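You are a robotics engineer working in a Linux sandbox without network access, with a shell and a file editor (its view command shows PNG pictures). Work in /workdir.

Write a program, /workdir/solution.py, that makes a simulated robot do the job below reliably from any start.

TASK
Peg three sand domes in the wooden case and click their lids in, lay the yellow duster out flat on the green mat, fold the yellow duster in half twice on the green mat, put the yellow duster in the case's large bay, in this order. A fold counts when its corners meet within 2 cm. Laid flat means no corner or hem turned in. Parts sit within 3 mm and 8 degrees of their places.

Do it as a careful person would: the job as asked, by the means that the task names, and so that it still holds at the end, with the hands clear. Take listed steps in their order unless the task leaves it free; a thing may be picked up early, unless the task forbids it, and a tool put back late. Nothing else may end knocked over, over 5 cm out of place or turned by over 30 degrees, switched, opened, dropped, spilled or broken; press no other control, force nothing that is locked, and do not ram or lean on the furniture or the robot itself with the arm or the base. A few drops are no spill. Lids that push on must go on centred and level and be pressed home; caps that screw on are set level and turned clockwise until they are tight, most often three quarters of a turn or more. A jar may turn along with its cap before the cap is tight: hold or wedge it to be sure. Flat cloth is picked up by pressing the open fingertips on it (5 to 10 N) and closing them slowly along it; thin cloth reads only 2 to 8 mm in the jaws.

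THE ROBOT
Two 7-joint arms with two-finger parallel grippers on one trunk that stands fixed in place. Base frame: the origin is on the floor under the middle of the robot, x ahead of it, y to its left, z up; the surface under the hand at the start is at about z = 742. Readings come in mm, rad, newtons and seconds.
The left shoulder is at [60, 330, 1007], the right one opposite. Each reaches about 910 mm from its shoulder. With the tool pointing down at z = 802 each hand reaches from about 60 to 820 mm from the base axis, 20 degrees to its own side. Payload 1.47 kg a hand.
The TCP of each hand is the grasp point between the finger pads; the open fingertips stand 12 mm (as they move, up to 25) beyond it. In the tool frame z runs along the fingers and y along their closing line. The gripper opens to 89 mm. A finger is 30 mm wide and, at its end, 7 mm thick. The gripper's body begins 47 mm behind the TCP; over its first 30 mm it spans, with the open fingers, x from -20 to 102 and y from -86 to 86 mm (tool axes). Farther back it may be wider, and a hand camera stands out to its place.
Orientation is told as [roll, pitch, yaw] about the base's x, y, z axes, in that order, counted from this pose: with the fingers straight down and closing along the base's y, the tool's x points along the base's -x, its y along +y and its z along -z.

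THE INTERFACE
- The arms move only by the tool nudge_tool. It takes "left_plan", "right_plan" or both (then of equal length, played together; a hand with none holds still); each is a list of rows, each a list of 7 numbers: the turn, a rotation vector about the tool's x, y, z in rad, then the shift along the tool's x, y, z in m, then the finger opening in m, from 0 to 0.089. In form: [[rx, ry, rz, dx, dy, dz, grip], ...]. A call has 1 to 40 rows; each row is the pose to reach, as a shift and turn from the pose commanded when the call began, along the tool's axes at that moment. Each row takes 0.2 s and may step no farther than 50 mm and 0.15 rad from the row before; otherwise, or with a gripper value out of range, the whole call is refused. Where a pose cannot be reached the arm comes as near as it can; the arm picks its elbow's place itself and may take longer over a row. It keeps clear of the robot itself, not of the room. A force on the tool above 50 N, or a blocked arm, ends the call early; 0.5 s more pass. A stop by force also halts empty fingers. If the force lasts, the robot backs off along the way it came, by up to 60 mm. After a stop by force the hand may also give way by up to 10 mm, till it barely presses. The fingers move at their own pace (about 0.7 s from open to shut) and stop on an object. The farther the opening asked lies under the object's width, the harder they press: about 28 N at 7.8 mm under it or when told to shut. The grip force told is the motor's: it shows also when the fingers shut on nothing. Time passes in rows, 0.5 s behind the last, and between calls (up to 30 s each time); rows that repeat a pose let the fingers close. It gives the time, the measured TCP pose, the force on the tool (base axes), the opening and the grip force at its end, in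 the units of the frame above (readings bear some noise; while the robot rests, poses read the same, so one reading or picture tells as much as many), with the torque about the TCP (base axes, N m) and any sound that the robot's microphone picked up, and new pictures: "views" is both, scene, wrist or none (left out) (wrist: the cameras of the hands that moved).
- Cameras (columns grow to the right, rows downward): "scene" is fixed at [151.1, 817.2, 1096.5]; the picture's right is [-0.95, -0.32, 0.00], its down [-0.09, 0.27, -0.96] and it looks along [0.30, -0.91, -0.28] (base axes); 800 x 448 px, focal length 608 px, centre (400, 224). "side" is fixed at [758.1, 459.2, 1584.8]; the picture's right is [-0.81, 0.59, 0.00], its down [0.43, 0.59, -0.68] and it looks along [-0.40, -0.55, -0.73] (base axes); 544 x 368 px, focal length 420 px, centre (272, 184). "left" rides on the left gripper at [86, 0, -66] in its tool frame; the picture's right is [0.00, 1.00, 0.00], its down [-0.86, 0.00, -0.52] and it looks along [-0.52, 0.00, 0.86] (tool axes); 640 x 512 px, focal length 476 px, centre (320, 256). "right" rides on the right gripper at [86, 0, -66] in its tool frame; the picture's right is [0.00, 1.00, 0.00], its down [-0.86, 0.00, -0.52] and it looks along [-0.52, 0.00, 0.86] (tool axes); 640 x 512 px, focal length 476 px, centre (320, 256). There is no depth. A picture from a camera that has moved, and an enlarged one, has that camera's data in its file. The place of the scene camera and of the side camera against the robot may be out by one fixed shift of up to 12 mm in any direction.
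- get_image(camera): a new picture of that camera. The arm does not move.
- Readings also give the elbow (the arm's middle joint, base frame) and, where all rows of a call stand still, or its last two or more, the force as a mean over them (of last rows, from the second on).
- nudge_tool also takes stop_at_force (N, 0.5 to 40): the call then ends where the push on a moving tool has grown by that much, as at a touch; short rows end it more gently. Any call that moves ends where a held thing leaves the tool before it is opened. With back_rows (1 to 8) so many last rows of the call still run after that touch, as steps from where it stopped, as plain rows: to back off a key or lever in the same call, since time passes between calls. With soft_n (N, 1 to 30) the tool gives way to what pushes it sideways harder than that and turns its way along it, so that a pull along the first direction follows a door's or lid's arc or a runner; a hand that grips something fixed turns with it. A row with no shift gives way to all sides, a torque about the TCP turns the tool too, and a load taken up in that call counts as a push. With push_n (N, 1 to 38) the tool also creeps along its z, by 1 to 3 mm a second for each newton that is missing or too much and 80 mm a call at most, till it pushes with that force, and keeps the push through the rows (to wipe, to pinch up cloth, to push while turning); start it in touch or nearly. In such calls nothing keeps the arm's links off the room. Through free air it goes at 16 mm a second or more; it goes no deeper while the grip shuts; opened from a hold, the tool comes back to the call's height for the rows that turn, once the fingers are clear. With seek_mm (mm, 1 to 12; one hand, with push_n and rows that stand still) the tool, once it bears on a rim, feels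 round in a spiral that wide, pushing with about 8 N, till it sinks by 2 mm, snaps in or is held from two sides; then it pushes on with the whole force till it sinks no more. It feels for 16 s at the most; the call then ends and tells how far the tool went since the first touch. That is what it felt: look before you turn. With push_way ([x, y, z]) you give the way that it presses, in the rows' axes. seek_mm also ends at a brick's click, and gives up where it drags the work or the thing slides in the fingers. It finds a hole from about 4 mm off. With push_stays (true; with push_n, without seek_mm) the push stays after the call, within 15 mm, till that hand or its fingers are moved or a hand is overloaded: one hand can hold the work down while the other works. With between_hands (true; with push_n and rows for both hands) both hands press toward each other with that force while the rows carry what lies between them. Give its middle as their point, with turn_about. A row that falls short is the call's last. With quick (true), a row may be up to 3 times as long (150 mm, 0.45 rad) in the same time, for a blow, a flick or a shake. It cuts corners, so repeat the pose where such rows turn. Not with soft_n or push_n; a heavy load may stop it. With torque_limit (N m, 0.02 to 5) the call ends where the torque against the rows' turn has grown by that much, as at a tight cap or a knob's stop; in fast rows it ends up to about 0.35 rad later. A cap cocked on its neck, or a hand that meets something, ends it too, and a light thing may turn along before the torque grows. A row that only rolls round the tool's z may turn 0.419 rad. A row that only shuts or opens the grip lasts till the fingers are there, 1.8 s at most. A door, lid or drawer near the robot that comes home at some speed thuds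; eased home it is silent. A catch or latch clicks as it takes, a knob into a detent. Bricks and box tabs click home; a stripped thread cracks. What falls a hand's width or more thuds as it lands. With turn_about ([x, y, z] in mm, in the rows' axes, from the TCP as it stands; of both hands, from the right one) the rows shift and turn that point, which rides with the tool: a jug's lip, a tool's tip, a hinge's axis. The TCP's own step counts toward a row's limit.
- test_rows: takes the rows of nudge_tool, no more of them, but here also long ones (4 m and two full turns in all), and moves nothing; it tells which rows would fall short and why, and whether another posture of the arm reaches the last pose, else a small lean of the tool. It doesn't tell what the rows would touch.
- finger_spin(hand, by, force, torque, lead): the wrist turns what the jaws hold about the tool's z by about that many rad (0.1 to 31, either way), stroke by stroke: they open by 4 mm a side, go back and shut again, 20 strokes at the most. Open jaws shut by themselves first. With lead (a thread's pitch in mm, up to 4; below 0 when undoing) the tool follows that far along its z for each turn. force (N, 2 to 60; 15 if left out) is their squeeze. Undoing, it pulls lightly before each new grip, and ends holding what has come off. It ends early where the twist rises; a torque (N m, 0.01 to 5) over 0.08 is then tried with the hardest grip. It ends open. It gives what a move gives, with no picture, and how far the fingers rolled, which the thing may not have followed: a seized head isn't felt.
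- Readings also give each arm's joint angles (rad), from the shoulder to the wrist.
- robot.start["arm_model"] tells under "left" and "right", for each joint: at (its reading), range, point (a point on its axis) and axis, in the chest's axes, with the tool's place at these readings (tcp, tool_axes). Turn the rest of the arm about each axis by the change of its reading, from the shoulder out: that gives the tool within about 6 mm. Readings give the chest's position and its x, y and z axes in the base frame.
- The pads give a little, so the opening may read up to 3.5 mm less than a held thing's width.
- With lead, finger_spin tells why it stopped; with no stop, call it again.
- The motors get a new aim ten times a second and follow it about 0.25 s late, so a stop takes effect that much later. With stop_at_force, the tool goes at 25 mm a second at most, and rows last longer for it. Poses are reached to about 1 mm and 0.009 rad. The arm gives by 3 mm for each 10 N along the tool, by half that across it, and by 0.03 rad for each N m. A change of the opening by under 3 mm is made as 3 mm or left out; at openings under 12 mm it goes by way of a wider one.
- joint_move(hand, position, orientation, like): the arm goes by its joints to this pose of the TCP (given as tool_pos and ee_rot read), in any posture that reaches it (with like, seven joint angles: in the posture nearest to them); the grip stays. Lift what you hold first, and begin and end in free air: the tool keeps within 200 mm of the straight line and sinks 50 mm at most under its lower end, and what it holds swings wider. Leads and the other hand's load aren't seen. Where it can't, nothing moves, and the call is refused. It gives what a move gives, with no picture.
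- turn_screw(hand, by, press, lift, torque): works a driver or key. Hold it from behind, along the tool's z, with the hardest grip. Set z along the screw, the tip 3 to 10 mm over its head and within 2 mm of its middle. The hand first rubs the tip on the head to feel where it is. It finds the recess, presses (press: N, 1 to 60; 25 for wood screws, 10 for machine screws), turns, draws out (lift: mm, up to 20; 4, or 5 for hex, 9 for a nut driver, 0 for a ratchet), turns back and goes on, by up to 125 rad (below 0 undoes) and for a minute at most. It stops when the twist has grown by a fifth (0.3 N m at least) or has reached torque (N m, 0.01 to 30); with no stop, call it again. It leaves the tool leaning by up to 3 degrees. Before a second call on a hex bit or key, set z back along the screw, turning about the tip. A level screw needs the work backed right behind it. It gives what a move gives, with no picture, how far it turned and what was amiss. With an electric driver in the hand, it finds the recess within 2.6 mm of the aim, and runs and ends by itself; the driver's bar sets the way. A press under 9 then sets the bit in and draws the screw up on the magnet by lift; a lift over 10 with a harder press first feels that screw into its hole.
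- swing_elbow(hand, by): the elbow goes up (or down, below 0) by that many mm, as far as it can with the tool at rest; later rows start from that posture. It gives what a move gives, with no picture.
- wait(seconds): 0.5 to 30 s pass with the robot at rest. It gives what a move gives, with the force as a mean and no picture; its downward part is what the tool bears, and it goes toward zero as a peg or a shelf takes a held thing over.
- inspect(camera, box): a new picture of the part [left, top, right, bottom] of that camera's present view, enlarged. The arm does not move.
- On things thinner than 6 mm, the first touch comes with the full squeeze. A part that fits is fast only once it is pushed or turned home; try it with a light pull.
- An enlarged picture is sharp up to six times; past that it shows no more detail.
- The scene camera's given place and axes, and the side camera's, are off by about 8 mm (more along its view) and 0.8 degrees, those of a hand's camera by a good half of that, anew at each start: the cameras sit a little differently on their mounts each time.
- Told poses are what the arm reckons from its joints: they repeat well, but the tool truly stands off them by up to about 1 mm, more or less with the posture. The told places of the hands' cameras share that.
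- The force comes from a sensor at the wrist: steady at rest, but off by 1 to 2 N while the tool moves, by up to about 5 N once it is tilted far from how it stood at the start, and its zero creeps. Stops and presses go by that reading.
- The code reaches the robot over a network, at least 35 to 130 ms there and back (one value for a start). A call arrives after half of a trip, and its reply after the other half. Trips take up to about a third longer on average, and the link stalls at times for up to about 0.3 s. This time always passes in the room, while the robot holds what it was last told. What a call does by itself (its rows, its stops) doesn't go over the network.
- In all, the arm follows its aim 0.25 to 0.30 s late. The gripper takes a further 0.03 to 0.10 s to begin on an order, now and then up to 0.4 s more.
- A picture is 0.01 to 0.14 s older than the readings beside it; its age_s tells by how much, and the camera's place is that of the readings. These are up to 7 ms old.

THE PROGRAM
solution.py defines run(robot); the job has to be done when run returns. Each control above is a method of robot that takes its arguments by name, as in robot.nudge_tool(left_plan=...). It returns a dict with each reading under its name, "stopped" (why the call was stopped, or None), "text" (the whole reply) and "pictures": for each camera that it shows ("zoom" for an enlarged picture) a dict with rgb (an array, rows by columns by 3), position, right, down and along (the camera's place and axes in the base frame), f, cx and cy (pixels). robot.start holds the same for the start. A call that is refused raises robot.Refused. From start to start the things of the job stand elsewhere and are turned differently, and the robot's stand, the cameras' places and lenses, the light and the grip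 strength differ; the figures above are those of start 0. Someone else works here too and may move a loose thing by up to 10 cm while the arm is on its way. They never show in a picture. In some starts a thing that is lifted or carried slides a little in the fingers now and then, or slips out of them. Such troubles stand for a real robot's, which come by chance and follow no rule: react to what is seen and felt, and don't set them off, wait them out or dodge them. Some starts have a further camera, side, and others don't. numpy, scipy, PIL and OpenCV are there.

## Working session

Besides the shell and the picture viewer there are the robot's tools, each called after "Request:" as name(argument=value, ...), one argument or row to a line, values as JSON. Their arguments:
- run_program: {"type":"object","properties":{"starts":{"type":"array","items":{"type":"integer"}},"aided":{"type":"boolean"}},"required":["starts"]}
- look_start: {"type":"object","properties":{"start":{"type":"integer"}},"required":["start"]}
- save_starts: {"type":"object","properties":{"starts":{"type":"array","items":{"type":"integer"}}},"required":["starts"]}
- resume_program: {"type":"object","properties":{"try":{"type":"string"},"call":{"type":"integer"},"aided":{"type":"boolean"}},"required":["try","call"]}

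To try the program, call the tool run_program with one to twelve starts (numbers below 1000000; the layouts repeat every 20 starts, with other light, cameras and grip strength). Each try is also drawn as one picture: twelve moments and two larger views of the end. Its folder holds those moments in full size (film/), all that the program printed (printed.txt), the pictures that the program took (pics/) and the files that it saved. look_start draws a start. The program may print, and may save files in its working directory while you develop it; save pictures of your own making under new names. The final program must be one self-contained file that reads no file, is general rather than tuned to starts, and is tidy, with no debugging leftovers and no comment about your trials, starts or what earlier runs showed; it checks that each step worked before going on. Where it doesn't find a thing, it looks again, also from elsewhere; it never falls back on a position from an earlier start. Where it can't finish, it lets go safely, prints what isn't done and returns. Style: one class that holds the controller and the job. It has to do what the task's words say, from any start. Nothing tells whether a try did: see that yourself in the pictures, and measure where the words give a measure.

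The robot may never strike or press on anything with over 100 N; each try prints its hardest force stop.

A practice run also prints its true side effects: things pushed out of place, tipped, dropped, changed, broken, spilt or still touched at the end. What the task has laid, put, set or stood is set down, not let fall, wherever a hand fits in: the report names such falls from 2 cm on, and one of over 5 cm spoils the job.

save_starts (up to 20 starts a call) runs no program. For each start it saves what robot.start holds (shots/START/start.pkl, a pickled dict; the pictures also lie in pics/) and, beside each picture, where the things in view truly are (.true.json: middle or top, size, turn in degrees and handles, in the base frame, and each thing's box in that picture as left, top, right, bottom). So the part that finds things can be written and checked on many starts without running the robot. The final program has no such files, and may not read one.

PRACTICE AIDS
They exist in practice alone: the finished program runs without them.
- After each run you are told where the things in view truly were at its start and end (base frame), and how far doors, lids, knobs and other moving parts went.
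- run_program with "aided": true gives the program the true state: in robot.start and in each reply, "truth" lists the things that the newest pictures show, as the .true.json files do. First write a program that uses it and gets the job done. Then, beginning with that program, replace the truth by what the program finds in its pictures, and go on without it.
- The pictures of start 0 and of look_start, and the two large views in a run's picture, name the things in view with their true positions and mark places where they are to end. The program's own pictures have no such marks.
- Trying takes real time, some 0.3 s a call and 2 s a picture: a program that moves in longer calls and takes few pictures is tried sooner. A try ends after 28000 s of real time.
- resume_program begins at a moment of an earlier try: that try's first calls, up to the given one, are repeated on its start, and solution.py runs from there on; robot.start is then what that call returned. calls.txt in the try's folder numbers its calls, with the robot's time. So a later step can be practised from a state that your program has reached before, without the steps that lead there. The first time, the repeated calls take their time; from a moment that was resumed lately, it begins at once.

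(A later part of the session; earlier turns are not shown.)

```bash
cd /workdir; cat src/c_vision.py src/c_fit.py src/d_0survey.py
```

```text
    # ------------------------------------------------------------------ pictures

    def picture(self, hand, name=None, box=None):
        """A picture of a hand's camera, or an enlarged part of it, with the camera's true place."""
        if box is None:
            reply = self.robot.get_image(camera=hand)
            self.truth = reply.get('truth', self.truth)  #dbg
            told = reply['pictures'][hand]
        else:
            told = self.robot.inspect(camera=hand, box=box)['pictures']['zoom']
        pic = {k: np.array(told[k], float) for k in ('position', 'right', 'down', 'along', 'f')}
        pic.update(rgb=np.asarray(told['rgb']), cx=told['cx'] - 0.5, cy=told['cy'] - 0.5, hand=hand)
        if box is None:
            self.lenses[hand] = pic['f'], pic['cx'], pic['cy'], *pic['rgb'].shape[1::-1]
        pic = self.mounted(pic, self.mounts[hand])
        if name: self.keep(pic, name + '_' + hand)  #dbg
        return pic

    def zoom(self, hand, aim, half, name=None):
        """An enlarged picture of all that lies within half of aim."""
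        f, cx, cy, width, height = self.lenses[hand]
        x, y, z = (aim - self.read(hand, 'tool_pos')) @ self.tool_axes(hand) - CAMERA
        down, along = -x * np.cos(CAMERA_TILT) - z * np.sin(CAMERA_TILT), z * np.cos(CAMERA_TILT) - x * np.sin(CAMERA_TILT)
        size = np.minimum(np.array([1.25, 1]) * half * f / along, [width / 2, height / 2])
        middle = np.clip([cx + f * y / along, cy + f * down / along], size, [width, height] - size)
        return self.picture(hand, name, [int(v) for v in (*(middle - size), *(middle + size))])

    @staticmethod
    def mounted(pic, error):
        """The picture with its camera shifted (mm) and turned (mrad) along the camera's own axes."""
        axes = np.stack([pic['right'], pic['down'], pic['along']], 1)
        right, down, along = (axes @ Rotation.from_rotvec(error[3:] / 1000).as_matrix()).T
        return dict(pic, position=pic['position'] + axes @ error[:3], right=right, down=down, along=along)

    @staticmethod
    def tints(pic, blur=1.0):
        """How much redder and bluer than the mat each pixel is, and its log brightness against the mat's."""
        log = np.log(cv2.GaussianBlur(pic['rgb'].astype(np.float32), (0, 0), blur) + 3)
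        red, blue = log[..., 0] - log[..., 1], log[..., 2] - log[..., 1]
        lit = log[..., 1] > np.log(35)
        mat = lit & (red < np.percentile(red[lit], 4) + 0.12)
        return red - np.median(red[mat]), blue - np.median(blue[mat]), log[..., 1] - np.median(log[..., 1][mat])

    def duster_mask(self, pic):
        red, blue, _ = self.tints(pic)
        yellow = ((blue < -0.33) & (red > 0.25) & (red < 0.62 - 0.08 * blue)).astype(np.uint8)
        count, labels = cv2.connectedComponents(cv2.morphologyEx(yellow, cv2.MORPH_OPEN, np.ones((6, 6), np.uint8)))
        deep = np.bincount(labels[(blue < -0.65) & (labels > 0)], minlength=count)
        if deep.max() < 300:
            return None
        mask = (labels == deep.argmax()).astype(np.uint8)
        rim = yellow | ((blue < -0.08) & (red > 0.42) & (red < 0.6))
        for _ in range(7):
            mask = cv2.dilate(mask, np.ones((3, 3), np.uint8)) & rim
        return cv2.morphologyEx(mask, cv2.MORPH_CLOSE, np.ones((3, 3), np.uint8))

    def duster_shape(self, pic, z=TABLE + 2):
        """The duster's outline seen from above, in steps of 2 mm anticlockwise, with its tips."""
        mask = self.duster_mask(pic)
        if mask is None:
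            return None
        pixels = max(cv2.findContours(mask, cv2.RETR_EXTERNAL, cv2.CHAIN_APPROX_NONE)[0], key=cv2.contourArea)[:, 0]
        points = on_plane(pic, pixels, z)[:, :2]
        points = sum(np.roll(points, k, 0) for k in (-1, 0, 1)) / 3
        area = cv2.contourArea(points.astype(np.float32), True)
        ring = np.r_[points, points[:1]][::1 if area > 0 else -1]
        run = np.r_[0, np.cumsum(norm(np.diff(ring, axis=0)))]
        line = np.stack([np.interp(np.arange(0, run[-1] - 1, 2.0), run, ring[:, k]) for k in (0, 1)], 1)
        cut = ~self.in_view(pic, pixels)
        return SimpleNamespace(line=line, area=abs(area), centre=line.mean(0), tips=self.tips(line),
                               cut=points[cut].mean(0) if cut.sum() > 3 else None)

    @staticmethod
    def in_view(pic, pixels):
        """Which pixels of a hand camera lie clear of the picture's border and of the open fingers."""
        height, width = pic['rgb'].shape[:2]
        u, v = pixels[..., 0], pixels[..., 1]
        x, y = abs(u - pic['cx']) / pic['f'], (v - pic['cy']) / pic['f']
        return (u > 1) & (v > 1) & (u < width - 2) & (v < height - 2) & ~((y > 0.225) & (x > np.maximum(0.46 - 0.35 * (y - 0.225), 0.39)))

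    @staticmethod
    def tips(line):
        """The outline's sharp bends, each with its two straight edges and how well it passes for a real corner."""
        count = len(line)
        before, after = np.roll(line, 14, 0) - line, np.roll(line, -14, 0) - line
        angles = np.arctan2(cross(after, before), (before * after).sum(1)) % (2 * np.pi)
        least = np.min([np.roll(angles, k) for k in range(-8, 9)], 0)
        found = []
        for i in np.flatnonzero((angles < 2.4) & (angles <= least)):
            edges = []
            for way in (1, -1):
                points = line[(i + way * np.arange(3, min(170, count // 2))) % count]
                n = 8
                while n < len(points) and abs(cross(points[:n] - points[0], unit(points[n] - points[0]))).max() < 2.5 + 0.02 * n:
                    n += 1
                near = points[:max(8, min(n - 4, 35))]
                along = np.linalg.svd(near - near.mean(0))[2][0]
                edges.append(SimpleNamespace(through=near.mean(0), length=2.0 * n + 4, points=points,
                                             along=along * np.sign(along @ (near[-1] - near[0]))))
            a, b = edges
            angle = np.arctan2(cross(a.along, b.along), a.along @ b.along) % (2 * np.pi)
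            corner = line[i]
            if abs(angle - np.pi / 2) < 0.7:
                corner = a.through + a.along * cross(b.through - a.through, b.along) / cross(a.along, b.along)
            blunt = norm(line - corner).min()
            real = (np.exp(-((angle - np.pi / 2) / 0.22) ** 2 - (max(blunt - 3, 0) / 4) ** 2)
                    * min(1, min(a.length, b.length) / 60))
            found.append(SimpleNamespace(index=i, point=line[i], corner=corner, angle=angles[i], edges=edges, real=real,
                                         blunt=blunt, inward=unit(unit(before[i]) + unit(after[i]))))
        return found

    def square_of(self, shape):
        """The four-sided figure that the outline follows: its corners, and how far the outline leaves it."""
        corners = cv2.boxPoints(cv2.minAreaRect(shape.line.astype(np.float32))).astype(float)
        corners = corners[::1 if cross(corners[1] - corners[0], corners[2] - corners[1]) > 0 else -1]
        for _ in range(2):
            along = unit(np.roll(corners, -1, 0) - corners)
            inside = cross(along, shape.line[:, None] - corners)
            sides = []
            for k in range(4):
                points = shape.line[abs(inside).argmin(1) == k]
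                if len(points) < 20:
                    return None
                x = cv2.fitLine(points.astype(np.float32), cv2.DIST_HUBER, 0, 0.01, 0.01)[:, 0].astype(float)
                sides.append((x[2:], x[:2]))
            if any(abs(cross(sides[k - 1][1], sides[k][1])) < 0.5 for k in range(4)):
                return None
            corners = np.array([p + u * cross(q - p, v) / cross(u, v) for (p, u), (q, v) in zip(sides, np.roll(sides, 1, 0))])
        inside = cross(unit(np.roll(corners, -1, 0) - corners), shape.line[:, None] - corners)
        return SimpleNamespace(line=shape.line, corners=corners, centre=corners.mean(0), sides=norm(np.roll(corners, -1, 0) - corners),
                               wavy=abs(inside).min(1).max(), blunt=norm(shape.line[:, None] - corners).min(0),
                               skew=abs(norm(corners[0] - corners[2]) - norm(corners[1] - corners[3])))


    # ------------------------------------------------------------------ fitting turned things to pictures

    @staticmethod
    def outline(solid, slant):
        """The edges of an upright solid that show from (sin slant, 0, cos slant): points and their tangents."""
        key = round(slant / 0.04)
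        if key not in solid.outlines:
            eye = np.array([np.sin(key * 0.04), 0, np.cos(key * 0.04)])
            turn = np.linspace(0, 2 * np.pi, 181)
            out = np.outer(np.cos(turn), np.cross([0, 1, 0], eye)) + np.outer(np.sin(turn), [0, 1, 0])
            loops = [np.c_[r * heading(turn).T, np.full(len(turn), z)] for r, z in solid.rings]
            for part in solid.parts:
                r, z = part[np.argmax(np.c_[norm(out[:, :2]), out[:, 2]] @ part.T, 1)].T
                loops.append(np.c_[r[:, None] * unit(out[:, :2]), z])
            points, tangents = [], []
            for loop in loops:
                run = np.r_[0, np.cumsum(norm(np.diff(loop, axis=0)))]
                marks = np.linspace(0, run[-1], int(run[-1] / solid.step), endpoint=False)
                here, ahead, behind = (np.stack([np.interp(marks + d, run, c, period=run[-1]) for c in loop.T], 1)
                                       for d in (0, 0.3, -0.3))
                fresh = np.all([norm(here[:, None] - p).min(1) > 0.55 * solid.step for p in points] + [marks >= 0], 0)
                points.append(here[fresh] if fresh.any() else here[:1])
                tangents.append((ahead - behind)[fresh] if fresh.any() else (ahead - behind)[:1])
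            points, tangents = np.concatenate(points), unit(np.concatenate(tangents))
            ray = points[:, None] + np.linspace(0.3, 2.5 * solid.radius, 70)[:, None] * eye
            hidden = sum((norm(ray[..., :2]) < np.interp(ray[..., 2], p[:, 1], p[:, 0], 0, 0) - 0.1).any(1) for p in solid.parts)
            solid.outlines[key] = points[hidden == 0], tangents[hidden == 0]
        return solid.outlines[key]

    def edges_of(self, solid, pic, centre, axis):
        """A solid's edges as offsets from its middle, their pixels, and their normals in the picture."""
        eye = unit(pic['position'] - centre)
        side = unit(np.cross(axis, eye + 1e-5))
        frame = np.stack([np.cross(side, axis), side, axis])
        points, tangents = (v @ frame for v in self.outline(solid, np.arccos(np.clip(eye @ axis, -1, 1))))
        pixels = project(pic, centre + points)
        return points, pixels, unit(project(pic, centre + points + 0.1 * tangents) - pixels) @ [[0, 1], [-1, 0]]

    def likely_poses(self, solid, pics, guess, reach, axes):
        """Tries the solid along all these axes and at every shift within reach; gives the best few (middle, axis)."""
        scores, sights = 0, []
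        for pic in pics:
            cell = 0.4 * solid.step
            size, half = pic['f'] * cell / norm(guess - pic['position']), int(reach / cell)
            small = cv2.resize(np.sqrt(pic['rgb'].astype(np.float32)), None, None, 1 / size, 1 / size, cv2.INTER_AREA)
            dx, dy = (cv2.Sobel(small, -1, *d) / 8 for d in ((1, 0), (0, 1)))
            slopes = np.stack([norm(dx * np.cos(a) + dy * np.sin(a)) for a in np.arange(8) * np.pi / 8])
            sharp = np.maximum(slopes - 0.7 * np.roll(slopes, 4, 0), 0)
            pad = half + int(1.5 * solid.radius / cell) + 3
            marks = np.pad(sharp / (sharp + 0.35) - 0.3, ((0, 0), (pad, pad), (pad, pad)))
            windows = np.lib.stride_tricks.sliding_window_view(marks, (2 * half + 1,) * 2, (1, 2))
            best, pixels = [], []
            for axis in axes:
                _, uv, normals = self.edges_of(solid, pic, guess, axis)
                u, v = np.clip(np.round((uv + 0.5) / size - 0.5).astype(int) + pad - half, 0, np.array(windows.shape[2:0:-1]) - 1).T
                votes = windows[np.round(bearing(normals) * 8 / np.pi).astype(int) % 8, v, u].sum(0)
                best.append(votes.max())
                pixels.append((np.array(np.unravel_index(votes.argmax(), votes.shape))[::-1] - half) * size)
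            scores = scores + np.array(best)
            sights.append(unit(rays(pic, project(pic, guess) + np.array(pixels))))
        found = []
        for k in np.argsort(-scores):
            if len(found) < 5 and all(axes[k] @ axis < 0.96 for _, axis in found):
                across = [np.eye(3) - np.outer(s[k], s[k]) for s in sights]
                centre = np.linalg.solve(sum(across) + 1e-3 * np.eye(3), sum(a @ p['position'] for a, p in zip(across, pics)) + 1e-3 * guess)
                found.append((centre, axes[k]))
        return found

    def refine(self, solid, pics, centre, axis, give=5.0, tilt_give=0.3):
        """Draws a solid's pose onto the pictures' edges, from a pose that is right within give (mm) and tilt_give.
        Each camera may stand a little off its told place."""
        first, first_axis, slips = centre, axis, np.zeros((len(pics), 3))
        for reach in solid.step * np.array([1.2, 1.0, 0.7, 0.5, 0.35, 0.25, 0.2, 0.2]):
            weights = 1 / np.r_[np.broadcast_to(give, 3), [tilt_give] * 3, [0.25] * slips.size]
            rows = [np.c_[np.diag(weights), weights * np.r_[first - centre, np.cross(axis, first_axis), -slips.ravel()]],
                    np.r_[0, 0, 0, 100 * axis, np.zeros(slips.size + 1)][None]]
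            matches = []
            for k, pic in enumerate(pics):
                points, pixels, normals = self.edges_of(solid, pic, centre + slips[k], axis)
                scale = pic['f'] / ((centre - pic['position']) @ pic['along'])
                off, weight = self.nearest_edges(pic, pixels, normals, reach * scale, max(1.0, 0.07 * scale))
                across = normals[:, :1] * pic['right'] + normals[:, 1:] * pic['down']
                across = across - pic['along'] * (across * rays(pic, pixels)).sum(1, keepdims=True)
                rows.append(np.c_[across, np.cross(points, across), np.kron(np.eye(len(pics))[k], across), off / scale]
                            * np.sqrt(weight)[:, None] / (2 * reach))
                matches.append(weight)
            rows = np.concatenate(rows)
            move = np.linalg.lstsq(rows[:, :-1], rows[:, -1], rcond=None)[0]
            centre, axis, slips = centre + move[:3], Rotation.from_rotvec(move[3:6]).apply(axis), slips + move[6:].reshape(-1, 3)
        return SimpleNamespace(solid=solid, centre=centre, axis=axis, tilt=np.arccos(np.clip(axis[2], -1, 1)), slips=slips,
                               match=min(m.mean() for m in matches), score=sum((m - 0.25).sum() for m in matches))

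    @staticmethod
    def nearest_edges(pic, pixels, normals, reach, gap):
        """How far along its normal each pixel's nearest edge lies, and how much (0 to 1) that edge is to be trusted."""
        if 'soft' not in pic:
            pic['soft'] = cv2.GaussianBlur(np.sqrt(pic['rgb'].astype(np.float32)), (0, 0), 1.0)
        steps = np.linspace(-2, 2, 33) * reach
        ahead, behind = (cv2.remap(pic['soft'], (pixels[:, None] + normals[:, None] * (steps[:, None] + d)).astype(np.float32),
                                   None, cv2.INTER_LINEAR, borderMode=cv2.BORDER_REPLICATE) for d in (gap, -gap))
        jump = norm(ahead - behind)
        peak = (jump[:, 1:-1] >= np.maximum(jump[:, :-2], jump[:, 2:])) * jump[:, 1:-1]
        merit = peak ** 2 / (peak ** 2 + 0.6 ** 2) * np.exp(-(steps[1:-1] / reach) ** 2)
        return steps[1 + merit.argmax(1)], merit.max(1)

    def fit(self, solid, pics, guess, reach, tilt=np.pi, about=UP):
        """The pose of a solid that lies within reach of guess and within tilt of an axis, and how well it matches."""
        poses = self.likely_poses(solid, pics, guess, reach, np.r_[[about], AXES[AXES @ about > np.cos(tilt)]])
        return max((self.refine(solid, pics, *pose) for pose in poses), key=lambda f: f.score)

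    def fit_upright(self, solid, pics, guess, reach):
        """The place of a solid that is known to stand upright at the height of guess."""
        centre = self.likely_poses(solid, pics, guess, reach, UP[None])[0][0]
        centre = on_plane(pics[0], project(pics[0], centre), guess[2])
        return self.refine(solid, pics, centre, UP, (3, 3, 0.05), 0.005)

    # ------------------------------------------------------------------ finding the things

    def mat_mask(self, pic):
        red, blue, light = self.tints(pic, 2.0)
        return ((abs(red) < 0.15) & (abs(blue) < 0.15) & (light > -0.8)).astype(np.uint8)

    def grid_pixels(self, pic):
        """Pixels on the lines of the mat's grid."""
        mat = cv2.erode(self.mat_mask(pic), np.ones((11, 11), np.uint8)) > 0
        smooth = cv2.GaussianBlur(np.log(pic['rgb'].astype(np.float32).mean(2) + 3), (0, 0), 1.5)
        xx, yy, xy = (cv2.Sobel(smooth, -1, *d) for d in ((2, 0), (0, 2), (1, 1)))
        ridge = np.hypot((xx - yy) / 2, xy) - (xx + yy) / 2
        pixels = np.argwhere(mat & (ridge > np.percentile(ridge[mat], 96)))[:, ::-1]
        return pixels[np.linspace(0, len(pixels) - 1, 1500).astype(int)]

    def calibrate(self, pics):
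        """Finds how the cameras sit on the hands: all pictures must show one and the same square grid on the mat."""
        pixels = [self.grid_pixels(pic) for pic in pics]

        def on_mat(x):
            errors = dict(zip(HANDS, x[:12].reshape(2, 6)))
            return [on_plane(self.mounted(pic, errors[pic['hand']]), uv, TABLE) for pic, uv in zip(pics, pixels)]

        def off_grid(x):
            return wrap(local(np.concatenate(on_mat(x)), grid + x[12:] * [1, 1, 0.001]), GRID)

        def wave(angle):
            return np.exp(2j * np.pi / GRID * local(first, np.r_[first.mean(0)[:2], angle])).mean(0)

        x = np.zeros(15)
        first = on_mat(x)[0]
        angle = max(np.arange(-0.8, 0.8, 0.01), key=lambda a: abs(wave(a)).sum())
        grid = np.r_[placed(np.angle(wave(angle)) * GRID / 2 / np.pi, np.r_[first.mean(0)[:2], angle]), angle]
        for gate in (14, 8, 4, 2.5, 2):
            off = abs(off_grid(x))
            on_line = (off < gate) & (off[:, ::-1] > gate)
            x = least_squares(lambda x: np.r_[off_grid(x)[on_line] / 2, x[:12] / np.tile(np.repeat([3, 5], 3), 2)], x,
                              loss='soft_l1', max_nfev=5).x
        self.log('CAL', np.round(x, 1).tolist(), np.round(np.median(abs(off_grid(x)).min(1).reshape(-1, 1500), 1), 2))  #dbg
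        self.mounts = dict(zip(HANDS, x[:12].reshape(2, 6)))

    def plan_view(self, pic, layers, z, cell):
        """The places of a grid of cells at height z, and layers of a picture at these places (zero where unseen)."""
        middle = on_plane(pic, [pic['cx'], pic['cy']], z)
        steps = np.arange(-0.85, 0.85, cell / norm(middle - pic['position'])) * norm(middle - pic['position'])
        places = middle + np.stack(np.meshgrid(steps, steps, [0], indexing='ij'), -1)[:, :, 0]
        pixels = project(pic, places).astype(np.float32)
        seen = self.in_view(pic, pixels)
        return places, np.stack([cv2.remap(layer.astype(np.float32), pixels, None, cv2.INTER_LINEAR) * seen for layer in layers], -1)

    def mat_corner(self, pics):
        """The near right corner of as much of the mat as the pictures show."""
        seen = []
        for pic in pics:
            mat = cv2.morphologyEx(self.mat_mask(pic), cv2.MORPH_OPEN, np.ones((15, 15), np.uint8))
            labels = cv2.connectedComponents(mat)[1]
            seen.append(on_plane(pic, np.argwhere(labels == np.bincount(labels[labels > 0]).argmax())[::7, ::-1], TABLE))
        return np.percentile(np.concatenate(seen)[:, :2], 0.02, axis=0)

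    def find_box(self, pic, half, top, pattern, turn):
        """The pose of the box whose pattern (weights of wood and of maroon at its own places) fits the picture best,
        and how well it fits. The box is taken to lie beside the case, once that is known."""
        red, blue, _ = self.tints(pic)
        wood = (abs(red - 0.62) < 0.22) & (blue > -0.42)
        places, layers = self.plan_view(pic, [1.0 * wood - self.mat_mask(pic), red > 0.84], top - 4, 4.0)
        if half is BOARD_HALF:
            layers[(abs(local(places, self.case)) < CASE_HALF + 10).all(-1)] = 0
        steps = np.arange(-55, 56) * 4.0
        around, best = np.stack(np.meshgrid(steps, steps, indexing='ij'), -1), (-1, None)
        for angle in np.arange(-turn / 2, turn / 2, 0.06):
            weights = np.stack(pattern(local(around, np.array([0, 0, angle]))), -1).astype(np.float32)
            scores = sum(cv2.filter2D(layers[..., k], -1, weights[..., k], borderType=cv2.BORDER_CONSTANT) for k in (0, 1))
            score = scores.max() / (abs(weights[..., 0]).sum() + np.maximum(weights[..., 1], 0).sum())
            if score > best[0]:
                best = score, np.r_[places.reshape(-1, 3)[scores.argmax(), :2], angle]
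        return self.refine_box(pic, half, top, best[1]), best[0]

    def refine_box(self, pic, half, top, pose):
        """Draws the outline of a box that stands on the mat onto the picture's edges."""
        ways = np.repeat([[1, 0], [0, 1], [-1, 0], [0, -1]], 40, 0)
        points = (ways + ways[:, ::-1] * np.tile(np.linspace(-0.93, 0.93, 40), 4)[:, None]) * half
        mat = self.mat_mask(pic)
        for reach in (4, 3, 2, 1.5, 1, 1):
            xy, out = placed(points, pose), placed(ways, pose) - pose[:2]
            facing = ((pic['position'][:2] - xy) * out).sum(1) > 0
            edge = np.c_[xy, np.where(facing, TABLE, top)]
            along = project(pic, edge + np.cross(UP, np.c_[out, 0 * facing])) - project(pic, edge)
            pixels, normals = project(pic, edge), unit(along) @ [[0, 1], [-1, 0]]
            scale = ((project(pic, edge + np.c_[out, 0 * facing]) - pixels) * normals).sum(1)
            off, weight = self.nearest_edges(pic, pixels, normals, reach * abs(scale).mean(), 1.0)
            beyond = (pixels + normals * (scale * 9)[:, None]).astype(np.float32)
            weight = weight * self.in_view(pic, pixels) * cv2.remap(mat, beyond[None], None, cv2.INTER_NEAREST)[0]
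            rows = np.r_[np.c_[out, cross(xy - pose[:2], out), off / scale] * weight[:, None], np.diag([0.3, 0.3, 30, 0])]
            pose = pose + np.linalg.lstsq(rows[:, :3], rows[:, 3], rcond=None)[0]
        return pose

    def find_case(self, pic):
        def pattern(xy):
            body, near = ((abs(xy) < CASE_HALF + margin).all(-1) for margin in (0, 25))
            bay = (abs(xy - [PEG_OFFSET, 0]) < [PEG_BAY_HALF, BAY_HALF]).all(-1)
            return 1.0 * (body & ~bay) - (near & ~body), 4.0 * bay - 1.0 * (near & ~bay)

        return self.find_box(pic, CASE_HALF, CASE_TOP, pattern, 2 * np.pi)

    def find_board(self, pic):
        def pattern(xy):
            body, near = ((abs(xy) < BOARD_HALF + margin).all(-1) for margin in (0, 30))
            return 2.0 * body - near, 0.0 * body

        return self.find_box(pic, BOARD_HALF, BOARD_TOP, pattern, np.pi)

    def spots_of(self, pic, layer, z, inner, outer, least):
        """The places on the mat round which a layer is higher at the inner radius than at the outer, on most sides;
        the strongest first."""
        places, view = self.plan_view(pic, [layer, np.ones_like(layer)], z, 1.0)
        view = cv2.GaussianBlur(view, (0, 0), 1.8)
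        inside, around = (np.stack([np.roll(view, np.round(r * heading(a)).astype(int), (0, 1)) for a in np.arange(12) * np.pi / 6])
                          for r in (inner, outer))
        steps = np.sort((inside[..., 0] - around[..., 0]) * around[..., 1], 0)
        scores = steps[1:5].mean(0) * (places[..., 0] > self.mat[0] + 8)
        found = []
        while scores.max() > least:
            found.append(places.reshape(-1, 3)[scores.argmax()])
            scores[norm(places - found[-1]) < 1.2 * outer] = 0
        return found

    def free_places(self, pic, room):
        """Places with so much bare mat all round them."""
        places, mat = self.plan_view(pic, [self.mat_mask(pic)], TABLE, 5.0)
        return places[5 * cv2.distanceTransform((mat[..., 0] > 0.5).astype(np.uint8), cv2.DIST_L2, 3) > room]

    def survey(self):
        """Looks at the mat from far and near with both hands, for the cameras' true places and the room to work in."""
        aims = {'left': at([430, 210], TABLE), 'right': at([490, -200], TABLE)}
        for h in HANDS:
            self.posture(h, *self.view_pose(h, aims[h], 560, -1.5 * np.pi))
        self.shift(HANDS, 0, grip=89)
        pics = [self.picture(h, 'A') for h in HANDS]
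        self.mat = self.mat_corner(pics)
        self.case = self.find_case(pics[0])[0]
        self.travel({'left': (*self.view_pose('left', at(self.case[:2] + [0, 230], TABLE), 380, -np.pi), 89),
                     'right': (*self.view_pose('right', at([500, self.case[1] - 500], TABLE), 450, -np.pi), 89)})
        pics += [self.picture(h, 'B') for h in HANDS]
        self.mat = self.mat_corner(pics)
        self.wall = self.mat[1] - 30
        self.near_x = max(self.mat[0] + 25, 330 + 0.5 * max(0, self.wall + 620))
        self.left_y = self.case[1] - 170
        for h, aside in zip(HANDS, (280, -300)):
            free = np.concatenate([self.free_places(pic, 60) for pic in pics if pic['hand'] == h])
            if len(free):
                aims[h] = free[norm(free[:, :2] - [520, self.case[1] + aside]).argmin()]
        for turn in (1.4, -1.4):
            self.travel({h: (*self.view_pose(h, aims[h], far, self.easy_yaw(h, aims[h]) + turn, CAMERA_TILT), 89)
                         for h, far in zip(HANDS, (190, 240))})
            pics += [self.picture(h, 'C') for h in HANDS]
        self.calibrate(pics)
        self.log('mat', np.round(self.mat), 'near', self.near_x)  #dbg

    def look_over(self, attempt=0):
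        """Finds the case and the board from above, and the likely places of loose domes and lids.
        Later attempts look from elsewhere."""
        aside = np.array([0, 90]) + (attempt > 0) * 90 * heading(2.4 * attempt)
        for _ in range(3):
            pose = self.view_pose('left', at(self.case[:2] + aside, TABLE), 540, -1.5 * np.pi)
            self.travel({'left': (*pose, 89), 'right': self.rest_pose('right')}, 860)
            self.tidy_arm('left')
            pic = self.picture('left', 'over')
            case, score = self.find_case(pic)
            if score > 0.6:
                break
            aside = np.array([0, 0]) if aside.any() else self.random.uniform(-150, 150, 2)
            self.case = case if score > 0.35 else self.case
        else:
            raise Trouble('the case is not to be seen')
        self.case = case
        board, score = self.find_board(pic)
        self.board = board if score > 0.45 else None
        self.free = self.free_places(pic, 50)
        red, blue, light = self.tints(pic)
        pale = (np.clip(blue / 0.35 + 0.85, 0, 1) * (light > 0.1) * (abs(red - 0.48) < 0.23)).astype(np.float32)
        domes = self.spots_of(pic, light + np.maximum(red - 0.4, 0) < -1.15, TABLE + 24, 14, 33, 0.2)
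        lids = self.spots_of(pic, cv2.morphologyEx(pale, cv2.MORPH_OPEN, np.ones((3, 3))), TABLE + 10, 3, 11, 0.18)
        pegs = [self.peg(k) for k in range(3)]
        lids = [p for p in lids if all(norm(np.cross(p - d, unit(d - pic['position']))) > 24 for d in domes)
                and all(norm(p - peg) > 17 for peg in pegs)]
        domes = [p for p in domes if all(norm(p - peg) > 30 for peg, has in zip(pegs, self.pegged) if has)]
        self.loose = {'dome': domes, 'lid': lids}
        self.log('OVER case', np.round(self.case, 2).tolist(), 'board', np.round(board, 2).tolist(), {k: [np.round(p[:2]).astype(int).tolist() for p in v] for k, v in self.loose.items()})  #dbg

    def peg(self, k):
        return at(placed([PEG_OFFSET, PEG_ROW[k]], self.case), PEG_TOP)
```

```bash
cd /workdir; cat src/z_debug.py src/y_state.py src/x_full.py src/x_run.py src/x_scoop.py; cat tools/mock.py tools/mockfold.py
```

```text
    def log(self, *a, **k):
        print('%6.1f' % self.reply["t"], *a, flush=True, **k)
    def notes(self):
        return [l[:100] for l in self.reply['text'].split('\n') if not l.startswith(('hardest', 'left_', 'right_', 'chest', 't:', 'truth', 'stops so', 'hardest', 'left joints', 'right joints', 'stopped in'))]
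    def say(self, tag, hands):
        self.log(tag, ' | '.join('%s %s o%s F%s w%s ff%s' % (h[0], self.read(h, 'tool_pos').tolist(), np.round(self.attitude[h], 2).tolist(), self.read(h, 'wrist_force').tolist(), self.read(h, 'width'), self.read(h, 'finger_force')) for h in hands), *self.notes())
    def watch(self):
        r = self.reply
        with open('track.txt', 'a') as f:
            f.write(json.dumps({k: (np.asarray(v).tolist() if k != 'text' else [l for l in v.split('\n') if not l.startswith(('left_', 'right_', 'chest', 't:', 'truth'))]) for k, v in r.items() if k not in ('pictures', 'truth')}) + '\n')
        if r['stopped'] and 'as much as was asked' not in r['stopped']: self.log('STOPPED', r['stopped'], self.notes())
    def keep(self, pic, name):
        self.shots += 1
        name = 'p%02d_%s' % (self.shots, name)
        Image.fromarray(np.asarray(pic['rgb'])).save(name + '.png')
        d = {k: np.asarray(v).tolist() for k, v in pic.items() if k not in ('rgb', 'soft')}; d['truth'] = self.truth; d['t'] = self.reply['t']
        if name.endswith('_right'): self.log('PIC', name)
        json.dump(d, open(name + '.json', 'w'))
    def thing(self, name):
        found = [t for t in self.truth or [] if t['name'] == name]
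        return found[0] if found else None
    def cloth_truth(self):
        d = self.thing('yellow duster')
        if d:
            c = np.array(d['own_corners'])
            self.log('  TRUE corners', np.round(c).astype(int).tolist(), 'open', d['lies_open'], 'top', d['top_z'], 'dist', [int(norm(c[i] - c[j])) for i, j in ((0, 1), (1, 2), (2, 3), (3, 0), (0, 2), (1, 3))])


    def tell(self, tag, part):
        near = [t for t in self.truth or [] if t['name'].endswith(part.solid.kind)]
        t = min(near, key=lambda t: norm(t['centre'] - part.centre)) if near else None
        self.log(tag, part.solid.kind, np.round(part.centre, 1), 'tilt %.1f az %.2f match %.2f score %.0f' % (np.degrees(part.tilt), bearing(part.axis), part.match, part.score), 'true %s %s' % (t['centre'], t['tilt']) if t and tag[:3] in ('top', 'bot') else '')

    def show(self, name):
        shape = self.find_duster(name); q = self.square_of(shape)
        self.log('SHAPE', name, 'area', round(shape.area), q and ('sides', np.round(q.sides).tolist(), 'wavy', round(q.wavy), 'blunt', np.round(q.blunt).tolist(), 'skew', round(q.skew)))
        return q

    def setup(self, name):
        s = self.STATES[name]
        self.mounts = dict(zip(HANDS, np.array(s['cal']).reshape(2, 6)))
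        self.mat, self.near_x, self.case = np.array(s['mat']), s['near'], np.array(s['case'])
        self.wall, self.left_y = self.mat[1] - 30, self.case[1] - 170

    def peek(self, aim, half, name, camera='scene'):
        if not hasattr(self, 'fixed'):
            self.fixed = {k: np.array(v) for k, v in self.robot.get_image(camera=camera)['pictures'][camera].items() if k in ('position', 'right', 'down', 'along', 'f', 'cx', 'cy')}
        c = project(self.fixed, aim); size = np.array([1.5, 1]) * half * self.fixed['f'] / norm(aim - self.fixed['position'])
        c = np.clip(c, size, np.array([800, 448]) - size)
        told = self.robot.inspect(camera=camera, box=[int(v) for v in (*(c - size), *(c + size))])['pictures']['zoom']
        self.shots += 1
        Image.fromarray(np.asarray(told['rgb'])).save('p%02d_%s.png' % (self.shots, name))

    def true_corners(self, tag, name=None):
        self.picture('right', name)
        if name: self.picture('left', name)
        c = np.array(self.thing('yellow duster')['own_corners'])
        self.log('  TRUE', tag, np.round(c - UP * TABLE).astype(int).tolist())
        return c

    def gaps(self, tag):
        d = self.thing('yellow duster')
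        if d:
            c = np.array(d['own_corners']); dist = norm(c[:, None] - c)
            self.log('GAPS', tag, np.round(c - [*c[:, :2].mean(0), TABLE]).astype(int).tolist(), 'near', np.round(np.sort(dist, 1)[:, 1]).tolist(), 'max %.0f' % dist.max())

    def fold_test(self, square, stage=0):
        if stage < 1:
            self.first_fold(square)
            square = self.show('fold1'); self.gaps('fold1')
        if stage < 2:
            self.second_fold(square)
        elif stage < 3:
            self.smooth(self.hem_of(square, np.array([1.0, 0])), 'left', TABLE)
        square = self.show('fold2'); self.gaps('fold2')
        self.zoom('right', at(square.centre, TABLE), 110, 'zoom2')
        if self.mode['one']:
            self.stow_by_one(square)
        else:
            self.slide(square, np.array([self.near_x + 90, self.left_y - 85]))
            square = self.show('slid'); self.gaps('slid')
            self.stow(square)
        self.travel({'left': (*self.view_pose('left', at(self.case[:2] + [37, 0], TABLE), 400, -1.5 * np.pi), 89), 'right': self.rest_pose('right')}, 860)
        self.picture('left', 'bay'); self.gaps('bay')

    def brief(self, s):
        return s and 'cost %.2f gap %.0f %s' % (s.cost, s.gap, [np.round(a, 2).tolist() for a in s.attitudes.values()])
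    STATES = {'021_start20': {'cal': [2.9, -2.0, 9.7, 10.4, 2.1, 3.0, 3.6, 6.9, 0.2, -13.9, 0.4, 5.2], 'mat': [189.0, -602.0], 'near': 330.0, 'case': [390.32, 51.23, -0.0]}, '021_start21': {'cal': [-0.4, -1.5, 2.1, -8.7, 5.9, 7.9, 4.1, -0.4, 0.4, 1.1, -12.5, -0.0], 'mat': [197.0, -610.0], 'near': 330.0, 'case': [389.37, 49.31, 0.0]}, '021_start23': {'cal': [1.4, 4.6, 2.7, -0.2, -0.3, -3.9, 4.7, -3.7, 3.4, 3.3, -8.9, 7.8], 'mat': [188.0, -510.0], 'near': 369.9152364411365, 'case': [388.62, 150.36, 0.0]}, '021_start26': {'cal': [5.9, 0.3, -0.1, -3.1, 2.8, -0.6, -4.7, -4.2, -13.2, -6.4, -4.3, 1.7], 'mat': [252.0, -660.0], 'near': 330.0, 'case': [439.66, 0.68, 0.0]}, '021_start33': {'cal': [2.3, 5.2, -1.3, -8.5, 4.1, 8.5, 0.7, 3.1, -2.8, 3.0, 4.8, 4.9], 'mat': [305.0, -602.0], 'near': 330.0, 'case': [489.41, 50.45, -0.0]}, '021_start34': {'cal': [-1.0, 2.7, -2.3, -3.6, 3.0, -10.4, -0.5, -1.8, 2.5, 10.7, 1.4, 1.6], 'mat': [240.0, -459.0], 'near': 395.26978742300867, 'case': [439.69, 199.42, -0.0]}, '021_start35': {'cal': [1.0, 1.6, 0.2, 3.8, 1.6, 3.3, 0.2, -7.1, -0.3, -2.2, 2.6, -1.0], 'mat': [346.0, -455.0], 'near': 397.6615797151521, 'case': [540.14, 200.76, 0.0]}, '021_start37': {'cal': [0.1, -2.0, 12.6, -4.0, -3.2, -2.2, -0.3, -3.7, 2.2, -0.6, -0.6, 5.5], 'mat': [296.0, -607.0], 'near': 330.0, 'case': [491.23, 52.13, -0.0]}}
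    MODEL = {'left': {'at': [0.08692, 0.09774, 0.39706, 1.79559, -0.03979, 1.25681, -2.64714], 'range': [[-3.05433, 3.05433], [-2.02458, 2.05949], [-3.05433, 3.05433], [-0.05236, 3.15905], [-3.05433, 3.05433], [-1.65806, 3.10669], [-3.05433, 3.05433]], 'point': [[60.0, 330.0, 0.0], [60.0, 330.0, 0.0], [88.5, 327.5, 291.6], [134.7, 303.1, 286.9], [444.0, 139.9, 254.5], [444.0, 139.9, 254.5], [510.8, 103.8, 157.4]], 'axis': [[0.0, 0.0, -1.0], [0.0868, 0.9962, 0.0], [-0.0973, 0.0085, -0.9952], [0.4634, 0.8853, -0.0378], [-0.8369, 0.4513, 0.3096], [0.4747, 0.8802, 0.0001], [0.0006, -0.0005, 1.0]], 'slides': [False, False, False, False, False, False, False], 'tcp': [510.7, 103.9, 7.6], 'tool_axes': [[-1.0, 0.0002, 0.0006], [0.0002, 1.0, 0.0005], [-0.0006, 0.0005, -1.0]]}, 'right': {'at': [1.31964, -0.71209, -0.7271, 2.10731, -0.4489, 1.60256, -2.43089], 'range': [[-3.05433, 3.05433], [-2.02458, 2.05949], [-3.05433, 3.05433], [-0.05236, 3.15905], [-3.05433, 3.05433], [-1.65806, 3.10669], [-3.05433, 3.05433]], 'point': [[60.0, -330.0, 0.0], [60.0, -330.0, 0.0], [12.4, -515.4, 221.8], [53.6, -495.4, 247.4], [333.2, -298.9, 328.4], [333.2, -298.9, 328.4], [390.8, -249.2, 231.5]], 'axis': [[0.0, 0.0, 1.0], [-0.9686, 0.2486, 0.0], [-0.1624, -0.6329, 0.757], [-0.5986, 0.6731, 0.4343], [0.7572, 0.6523, 0.0327], [-0.6527, 0.7576, 0.0006], [0.0004, 0.0011, -1.0]], 'slides': [False, False, False, False, False, False, False], 'tcp': [390.9, -249.1, 81.7], 'tool_axes': [[-1.0, -0.0005, -0.0004], [-0.0005, 1.0, 0.0011], [0.0004, 0.0011, -1.0]]}}

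    def gaps(self, tag, way):
        d = self.thing('yellow duster')
        if d:
            c = np.array(d['own_corners']); c = np.c_[c[:, :2] @ -way, c[:, :2] @ perp(-way), c[:, 2] - TABLE]
            c[:, :2] -= c[:, :2].mean(0)
            self.log('GAPS', tag, np.round(c).astype(int).tolist(), 'max %.0f' % norm(c[:, None] - c).max())

    def cloth_test(self):
        square = self.flatten()
        if square is None: return self.log('NOT FLAT')
        self.log('FLAT'); self.mode['force'] = 8
        lay = self.first_fold(square)
        strip = self.show('fold1'); self.gaps('fold1', lay.drag)
        self.mode['film'] = True; self.mode['force'] = self.mode['force2']
        lay = self.second_fold(strip)
        quarter = self.show('fold2'); self.gaps('fold2', lay.drag)
        self.zoom('right', at(quarter.centre, TABLE), 110, 'zoom2')
        self.mode['force'] = 8
        self.stow(quarter, lay.drag)
        self.travel({'left': (*self.view_pose('left', at(self.case[:2] + [37, 0], TABLE), 400, -1.5 * np.pi), 89), 'right': self.rest_pose('right')}, 860)
        self.picture('left', 'bay'); self.gaps('bay', np.array([-1, 0]))

    def test(self):
        D = [[467,-279],[547,-329],[512,-210],[509,-168],[535,-333],[568,-235],[587,-358],[572,-232],[593,-212],[525,-189],[649,-226],[601,-155],[449,-225],[544,-340],[510,-151],[564,-160],[577,-243],[635,-268],[659,-152],[475,-291]]
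        k = int(norm(np.array(D) - self.thing('yellow duster')['centre'][:2]).argmin())
        self.mode = dict(parts=12, film=False, rounds=12, b1=4, b2=3, inset=24, stow=40, out=4, cant=0.08, anchored=True, force=8, force2=8, tuck=5,
                         ridge=('across', 'along', 'diag')[k % 3], opening=40, least2=1.8, open2=40)
        self.mode.update([{}, dict(force2=14, stow=30), dict(open2=56, anchored=False), dict(force2=14, open2=56, stow=30, anchored=False)][k % 4])
        self.log('LAYOUT', k, self.mode)
        self.survey()
        self.look_over()
        self.cloth_test()
        self.travel({h: self.rest_pose(h) for h in HANDS}, 860)


def run(robot):
    import traceback, io, contextlib
    job = Job(robot)
    with open('log.txt', 'w') as f, contextlib.redirect_stdout(f):
        try:
            job.test()
        except Exception:
            print(traceback.format_exc())
    print('real %.0f' % (time.time() - job.t0), job.pegged, job.lidded)


def run(robot):
    import traceback, io, contextlib
    if 'arm_model' not in robot.start:
        print('no model', list(robot.start)); robot.start['arm_model'] = Job.MODEL
    job = Job(robot)
    with open('log.txt', 'w') as f, contextlib.redirect_stdout(f):
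        try:
            job.test()
        except Exception:
            print(traceback.format_exc())
    print('real %.0f' % (time.time() - job.t0))

    MODE = dict(film=True, tuck=5, rise=3, grips2=[(20, 66), (24, 74), (28, 82)], grips4=[(26, 76), (30, 84), (36, 88)], inset4=44, drift=0.35, ends=(-1, -1), lean4=0.4, one=False)

    def test(self):
        self.setup('021_start33')
        self.mode = dict(self.MODE)
        self.picture('left')
        self.fold_test(None, 3)
import sys,pickle,copy,time; sys.path[:0]=['/workdir','/workdir/tools']
from solution import *; from kin import Kin
class Mock:
    class Refused(Exception): pass
    def __init__(s,k):
        s.start=pickle.load(open(f'/workdir/shots/{k}/start.pkl','rb')); s.start['truth']=json.load(open(f'/workdir/shots/{k}/pics/000_scene.true.json'))['things']
        s.r=copy.copy(s.start); s.job=None; s.worst=0; s.gap=1e9
        s.P={h:np.array(s.r[h+'_tool_pos']) for h in HANDS}; s.R={h:Rotation.from_euler('xyz',s.r[h+'_ee_rot']).as_matrix()@DOWN for h in HANDS}
        s.K={h:Kin(s.start,h) for h in HANDS}; s.q={h:np.array(s.r[h+'_joint angles']) for h in HANDS}; s.marg=1e9
    def out(s):
        s.r=copy.copy(s.r)
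        for h in HANDS:
            s.r[h+'_tool_pos']=s.P[h].round(1).tolist(); s.r[h+'_ee_rot']=Rotation.from_matrix(s.R[h]@DOWN).as_euler('xyz').tolist()
            s.r[h+'_joint angles']=s.q[h]; s.r[h+'_elbow']=s.K[h].fk(s.q[h])[2][3]
        s.r['text']=''; return s.r
    def nudge_tool(s,left_plan=None,right_plan=None,**kw):
        tr={}
        for h,pl in zip(HANDS,(left_plan,right_plan)):
            if pl is None: continue
            pl=np.array(pl); assert 1<=len(pl)<=40
            k=3 if kw.get('quick') else 1
            assert norm(np.diff(np.r_[[[0,0,0]],pl[:,3:6]],axis=0)).max()<=0.05*k
            Rs=Rotation.from_rotvec(np.r_[[[0,0,0]],pl[:,:3]]); assert (Rs[:-1].inv()*Rs[1:]).magnitude().max()<=0.15*k
            assert 0<=pl[:,6].min() and pl[:,6].max()<=0.089
            Ps=s.P[h]+pl[:,3:6]@s.R[h].T*1000; Ms=s.R[h]@Rs[1:].as_matrix()
            y=s.job.attitude[h][0]; os=[]
            for M in Ms: os.append(attitude_of(M,y)); y=os[-1][0]
            m=s.job.misfit(h,Ps,np.array(os))
            if m.max()>12:
                i=m.argmax(); a=s.job.arm(h,Ps[i:i+1],np.array(os[i:i+1])); print('   MISFIT',h,round(m.max()),Ps[i].round(),os[i].round(2),'span',a.span.round(),'bend',a.bend.round(2),'roll',a.roll.round(2),'wall',s.job.wall_shortfall(h,a).round(),kw)
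            w=(1e9,); lim=(1e9,)
            for P,M,o in zip(Ps,Ms,os):
                s.q[h]=s.K[h].ik(s.q[h],P,M,n=3); J=s.K[h].fk(s.q[h])[2]
                w=min(w,(J[3,1]-s.job.wall,P.round().tolist(),o.round(1).tolist(),s.q[h].round(2).tolist()))
                lim=min(lim,(min((s.q[h]-s.K[h].rng[:,0]).min(),(s.K[h].rng[:,1]-s.q[h]).min()),P.round().tolist(),s.q[h].round(2).tolist()))
            if h=='right':
                s.marg=min(s.marg,w[0])
                if w[0]<146: print('   WALL',round(w[0]),*w[1:])
            if lim[0]<0.03: print('   LIMIT',h,*lim[1:])
            tr[h]=[SimpleNamespace(place=p,attitude=o) for p,o in zip(Ps,os)]
            s.P[h],s.R[h]=Ps[-1],Ms[-1]; g=pl[-1,6]*1000
            s.r[h+'_width']=max(g,4); s.r[h+'_finger_force']=20 if g<1.6 else 0
        n=len(next(iter(tr.values())))
        for h in HANDS: tr.setdefault(h,[SimpleNamespace(place=s.P[h],attitude=s.job.attitude[h])]*n)
        g=[s.job.arms_gap(a,b) for a,b in zip(tr['left'],tr['right'])]
        if min(g)<-5: i=int(np.argmin(g)); print('   GAP',round(min(g)),tr['left'][i].place.round(),tr['right'][i].place.round(),kw)
        s.r['t']+=0.2*n+0.5
        return s.out()
    def joint_move(s,hand,position,orientation,like):
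        s.P[hand]=np.array(position); s.R[hand]=Rotation.from_euler('xyz',orientation).as_matrix()@DOWN; s.q[hand]=s.K[hand].near(np.array(like),s.P[hand],s.R[hand]); return s.out()
    def get_image(s,camera):
        if camera=='scene': return s.start
        R=s.R[camera]; p=dict(position=s.P[camera]+R@CAMERA,right=R[:,1],down=R@[-.856,0,-.517],along=R@[-.517,0,.856],f=476,cx=320,cy=256)
        im=np.full((512,640,3),(70,110,90),np.uint8); poly=s.polys.pop(0) if len(s.polys)>1 else s.polys[0]
        cv2.fillPoly(im,[(project(p,np.c_[poly,np.full(len(poly),744)])*8).astype(np.int32)],(200,160,45),cv2.LINE_AA,3); p['rgb']=im
        return {'pictures':{camera:p}}
def rect(c,a,l,w): return np.array([c+heading(a)*i*l/2+perp(heading(a))*k*w/2 for i,k in((1,1),(-1,1),(-1,-1),(1,-1))])
if __name__=='__main__':
  import os; os.chdir('/workdir/tmp')
  for k in map(int,sys.argv[1:]):
    m=Mock(k); j=Job(m); m.job=j; j.say=lambda *a:None; j.keep=lambda *a:None; j.cloth_truth=lambda:None
    c=j.thing('wooden case')['centre']; j.mock=1; x0=max(c[0]-166,330+0.5*max(0,c[1]-70)); yl=c[1]-170; d=np.array(j.thing('yellow duster')['centre'][:2]); o=np.array([x0,yl])
    dr=-perp(heading(2.45))
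    m.polys=[d+np.array([[-130,0],[-30,-60],[90,-50],[130,10],[0,60]]), o+np.array([[80,-70],[40,-180],[290,-390],[150,-100]]),
      o+np.array([[5,10],[5,-400],[100,-380],[270,-170]]), o+np.array([[280,-20],[250,0],[10,0],[10,-325],[250,-325],[320,-250]]),
      *[o+np.array([[310,0],[15,0],[0,-15],[0,-325],[310,-325]])+[x,0] for x in (0,75,0)], o+np.array([[280,-20],[250,0],[10,0],[10,-325],[250,-325],[320,-250]]), rect(o+[160,-165],0,316,334),
      rect(o+[130,-130],2.8,320,160), rect(o+[60,-75]+heading(-.25)*75,-.25,160,160)]
    print('=====',k,c); j.case=np.r_[c[:2],0.]; j.mat=j.case[:2]-[191,660]; j.wall=j.mat[1]-30; j.near_x=x0; j.left_y=yl; j.zoom=lambda *a:None; j.gaps=lambda *a:None; j.picture0=j.picture; j.picture=lambda h,*a:None if a and a[0]=='hang' else j.picture0(h,*a); j.mode=dict(force=8,force2=8,tuck=5,ridge=os.environ.get('R','across'),opening=40,least2=1.8,open2=40,parts=12, film=False, rounds=11, b1=4, b2=3, inset=24, stow=40, out=4, cant=0.08, anchored=True); j.posture('left',*j.rest_pose('left')[:2]); j.posture('right',*j.rest_pose('right')[:2]); t=time.time(); j.cloth_test(); print('cpu',time.time()-t,'margin',m.marg)
import sys; sys.path[:0]=['/workdir','/workdir/tools']
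from mock import *
import os; os.chdir('/workdir/tmp')
for k in map(int,sys.argv[1:]):
    m=Mock(k); j=Job(m); m.job=j; j.say=lambda *a:None; j.keep=lambda *a:None; j.cloth_truth=lambda:None; j.gaps=lambda *a:None; j.zoom=lambda *a:None; j.true_corners=lambda *a:None
    j.log=lambda *a,**k:(print(*a,**k) if a[0][:6] in os.environ.get('SHOW','astrid stance elbow MISS way').split() else None)
    c=j.thing('wooden case')['centre']; x0=max(c[0]-166,330+0.5*max(0,c[1]-70)); yl=c[1]-170; o=np.array([x0,yl])
    j.case=np.r_[c[:2],0.]; j.mat=j.case[:2]-[191,660]; j.wall=j.mat[1]-30; j.near_x=x0; j.left_y=yl
    j.mode=dict(j.MODE,film=False,**eval(os.environ.get('M','{}'))); j.outline_seen=lambda *a:np.zeros((0,2))
    print('=====',k,c); j.posture('left',*j.rest_pose('left')[:2]); j.posture('right',*j.rest_pose('right')[:2]); t=time.time()
    dx=float(os.environ.get('DX',35))
    j.corner_of=lambda o,g,*a:g; j.lower_hem=lambda hem,o,i:(o,i)
    st=int(os.environ.get('ST',0)); dy=float(os.environ.get('DY',75))
    m.polys=[rect(o+[dx+156,-170],0,312,330),rect(o+[dx+156,-dy-83],0,312,165),rect(o+[dx+232,-dy-83],0,160,165)][min(st,2):]
    m.polys+=m.polys[-1:]*(st>1)+[rect(o+[90,-85],0,160,165)]
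    try: j.fold_test(j.show('flat'),st)
    except Trouble as e: print('TROUBLE',e)
    print('cpu',time.time()-t,'margin',m.marg)
```

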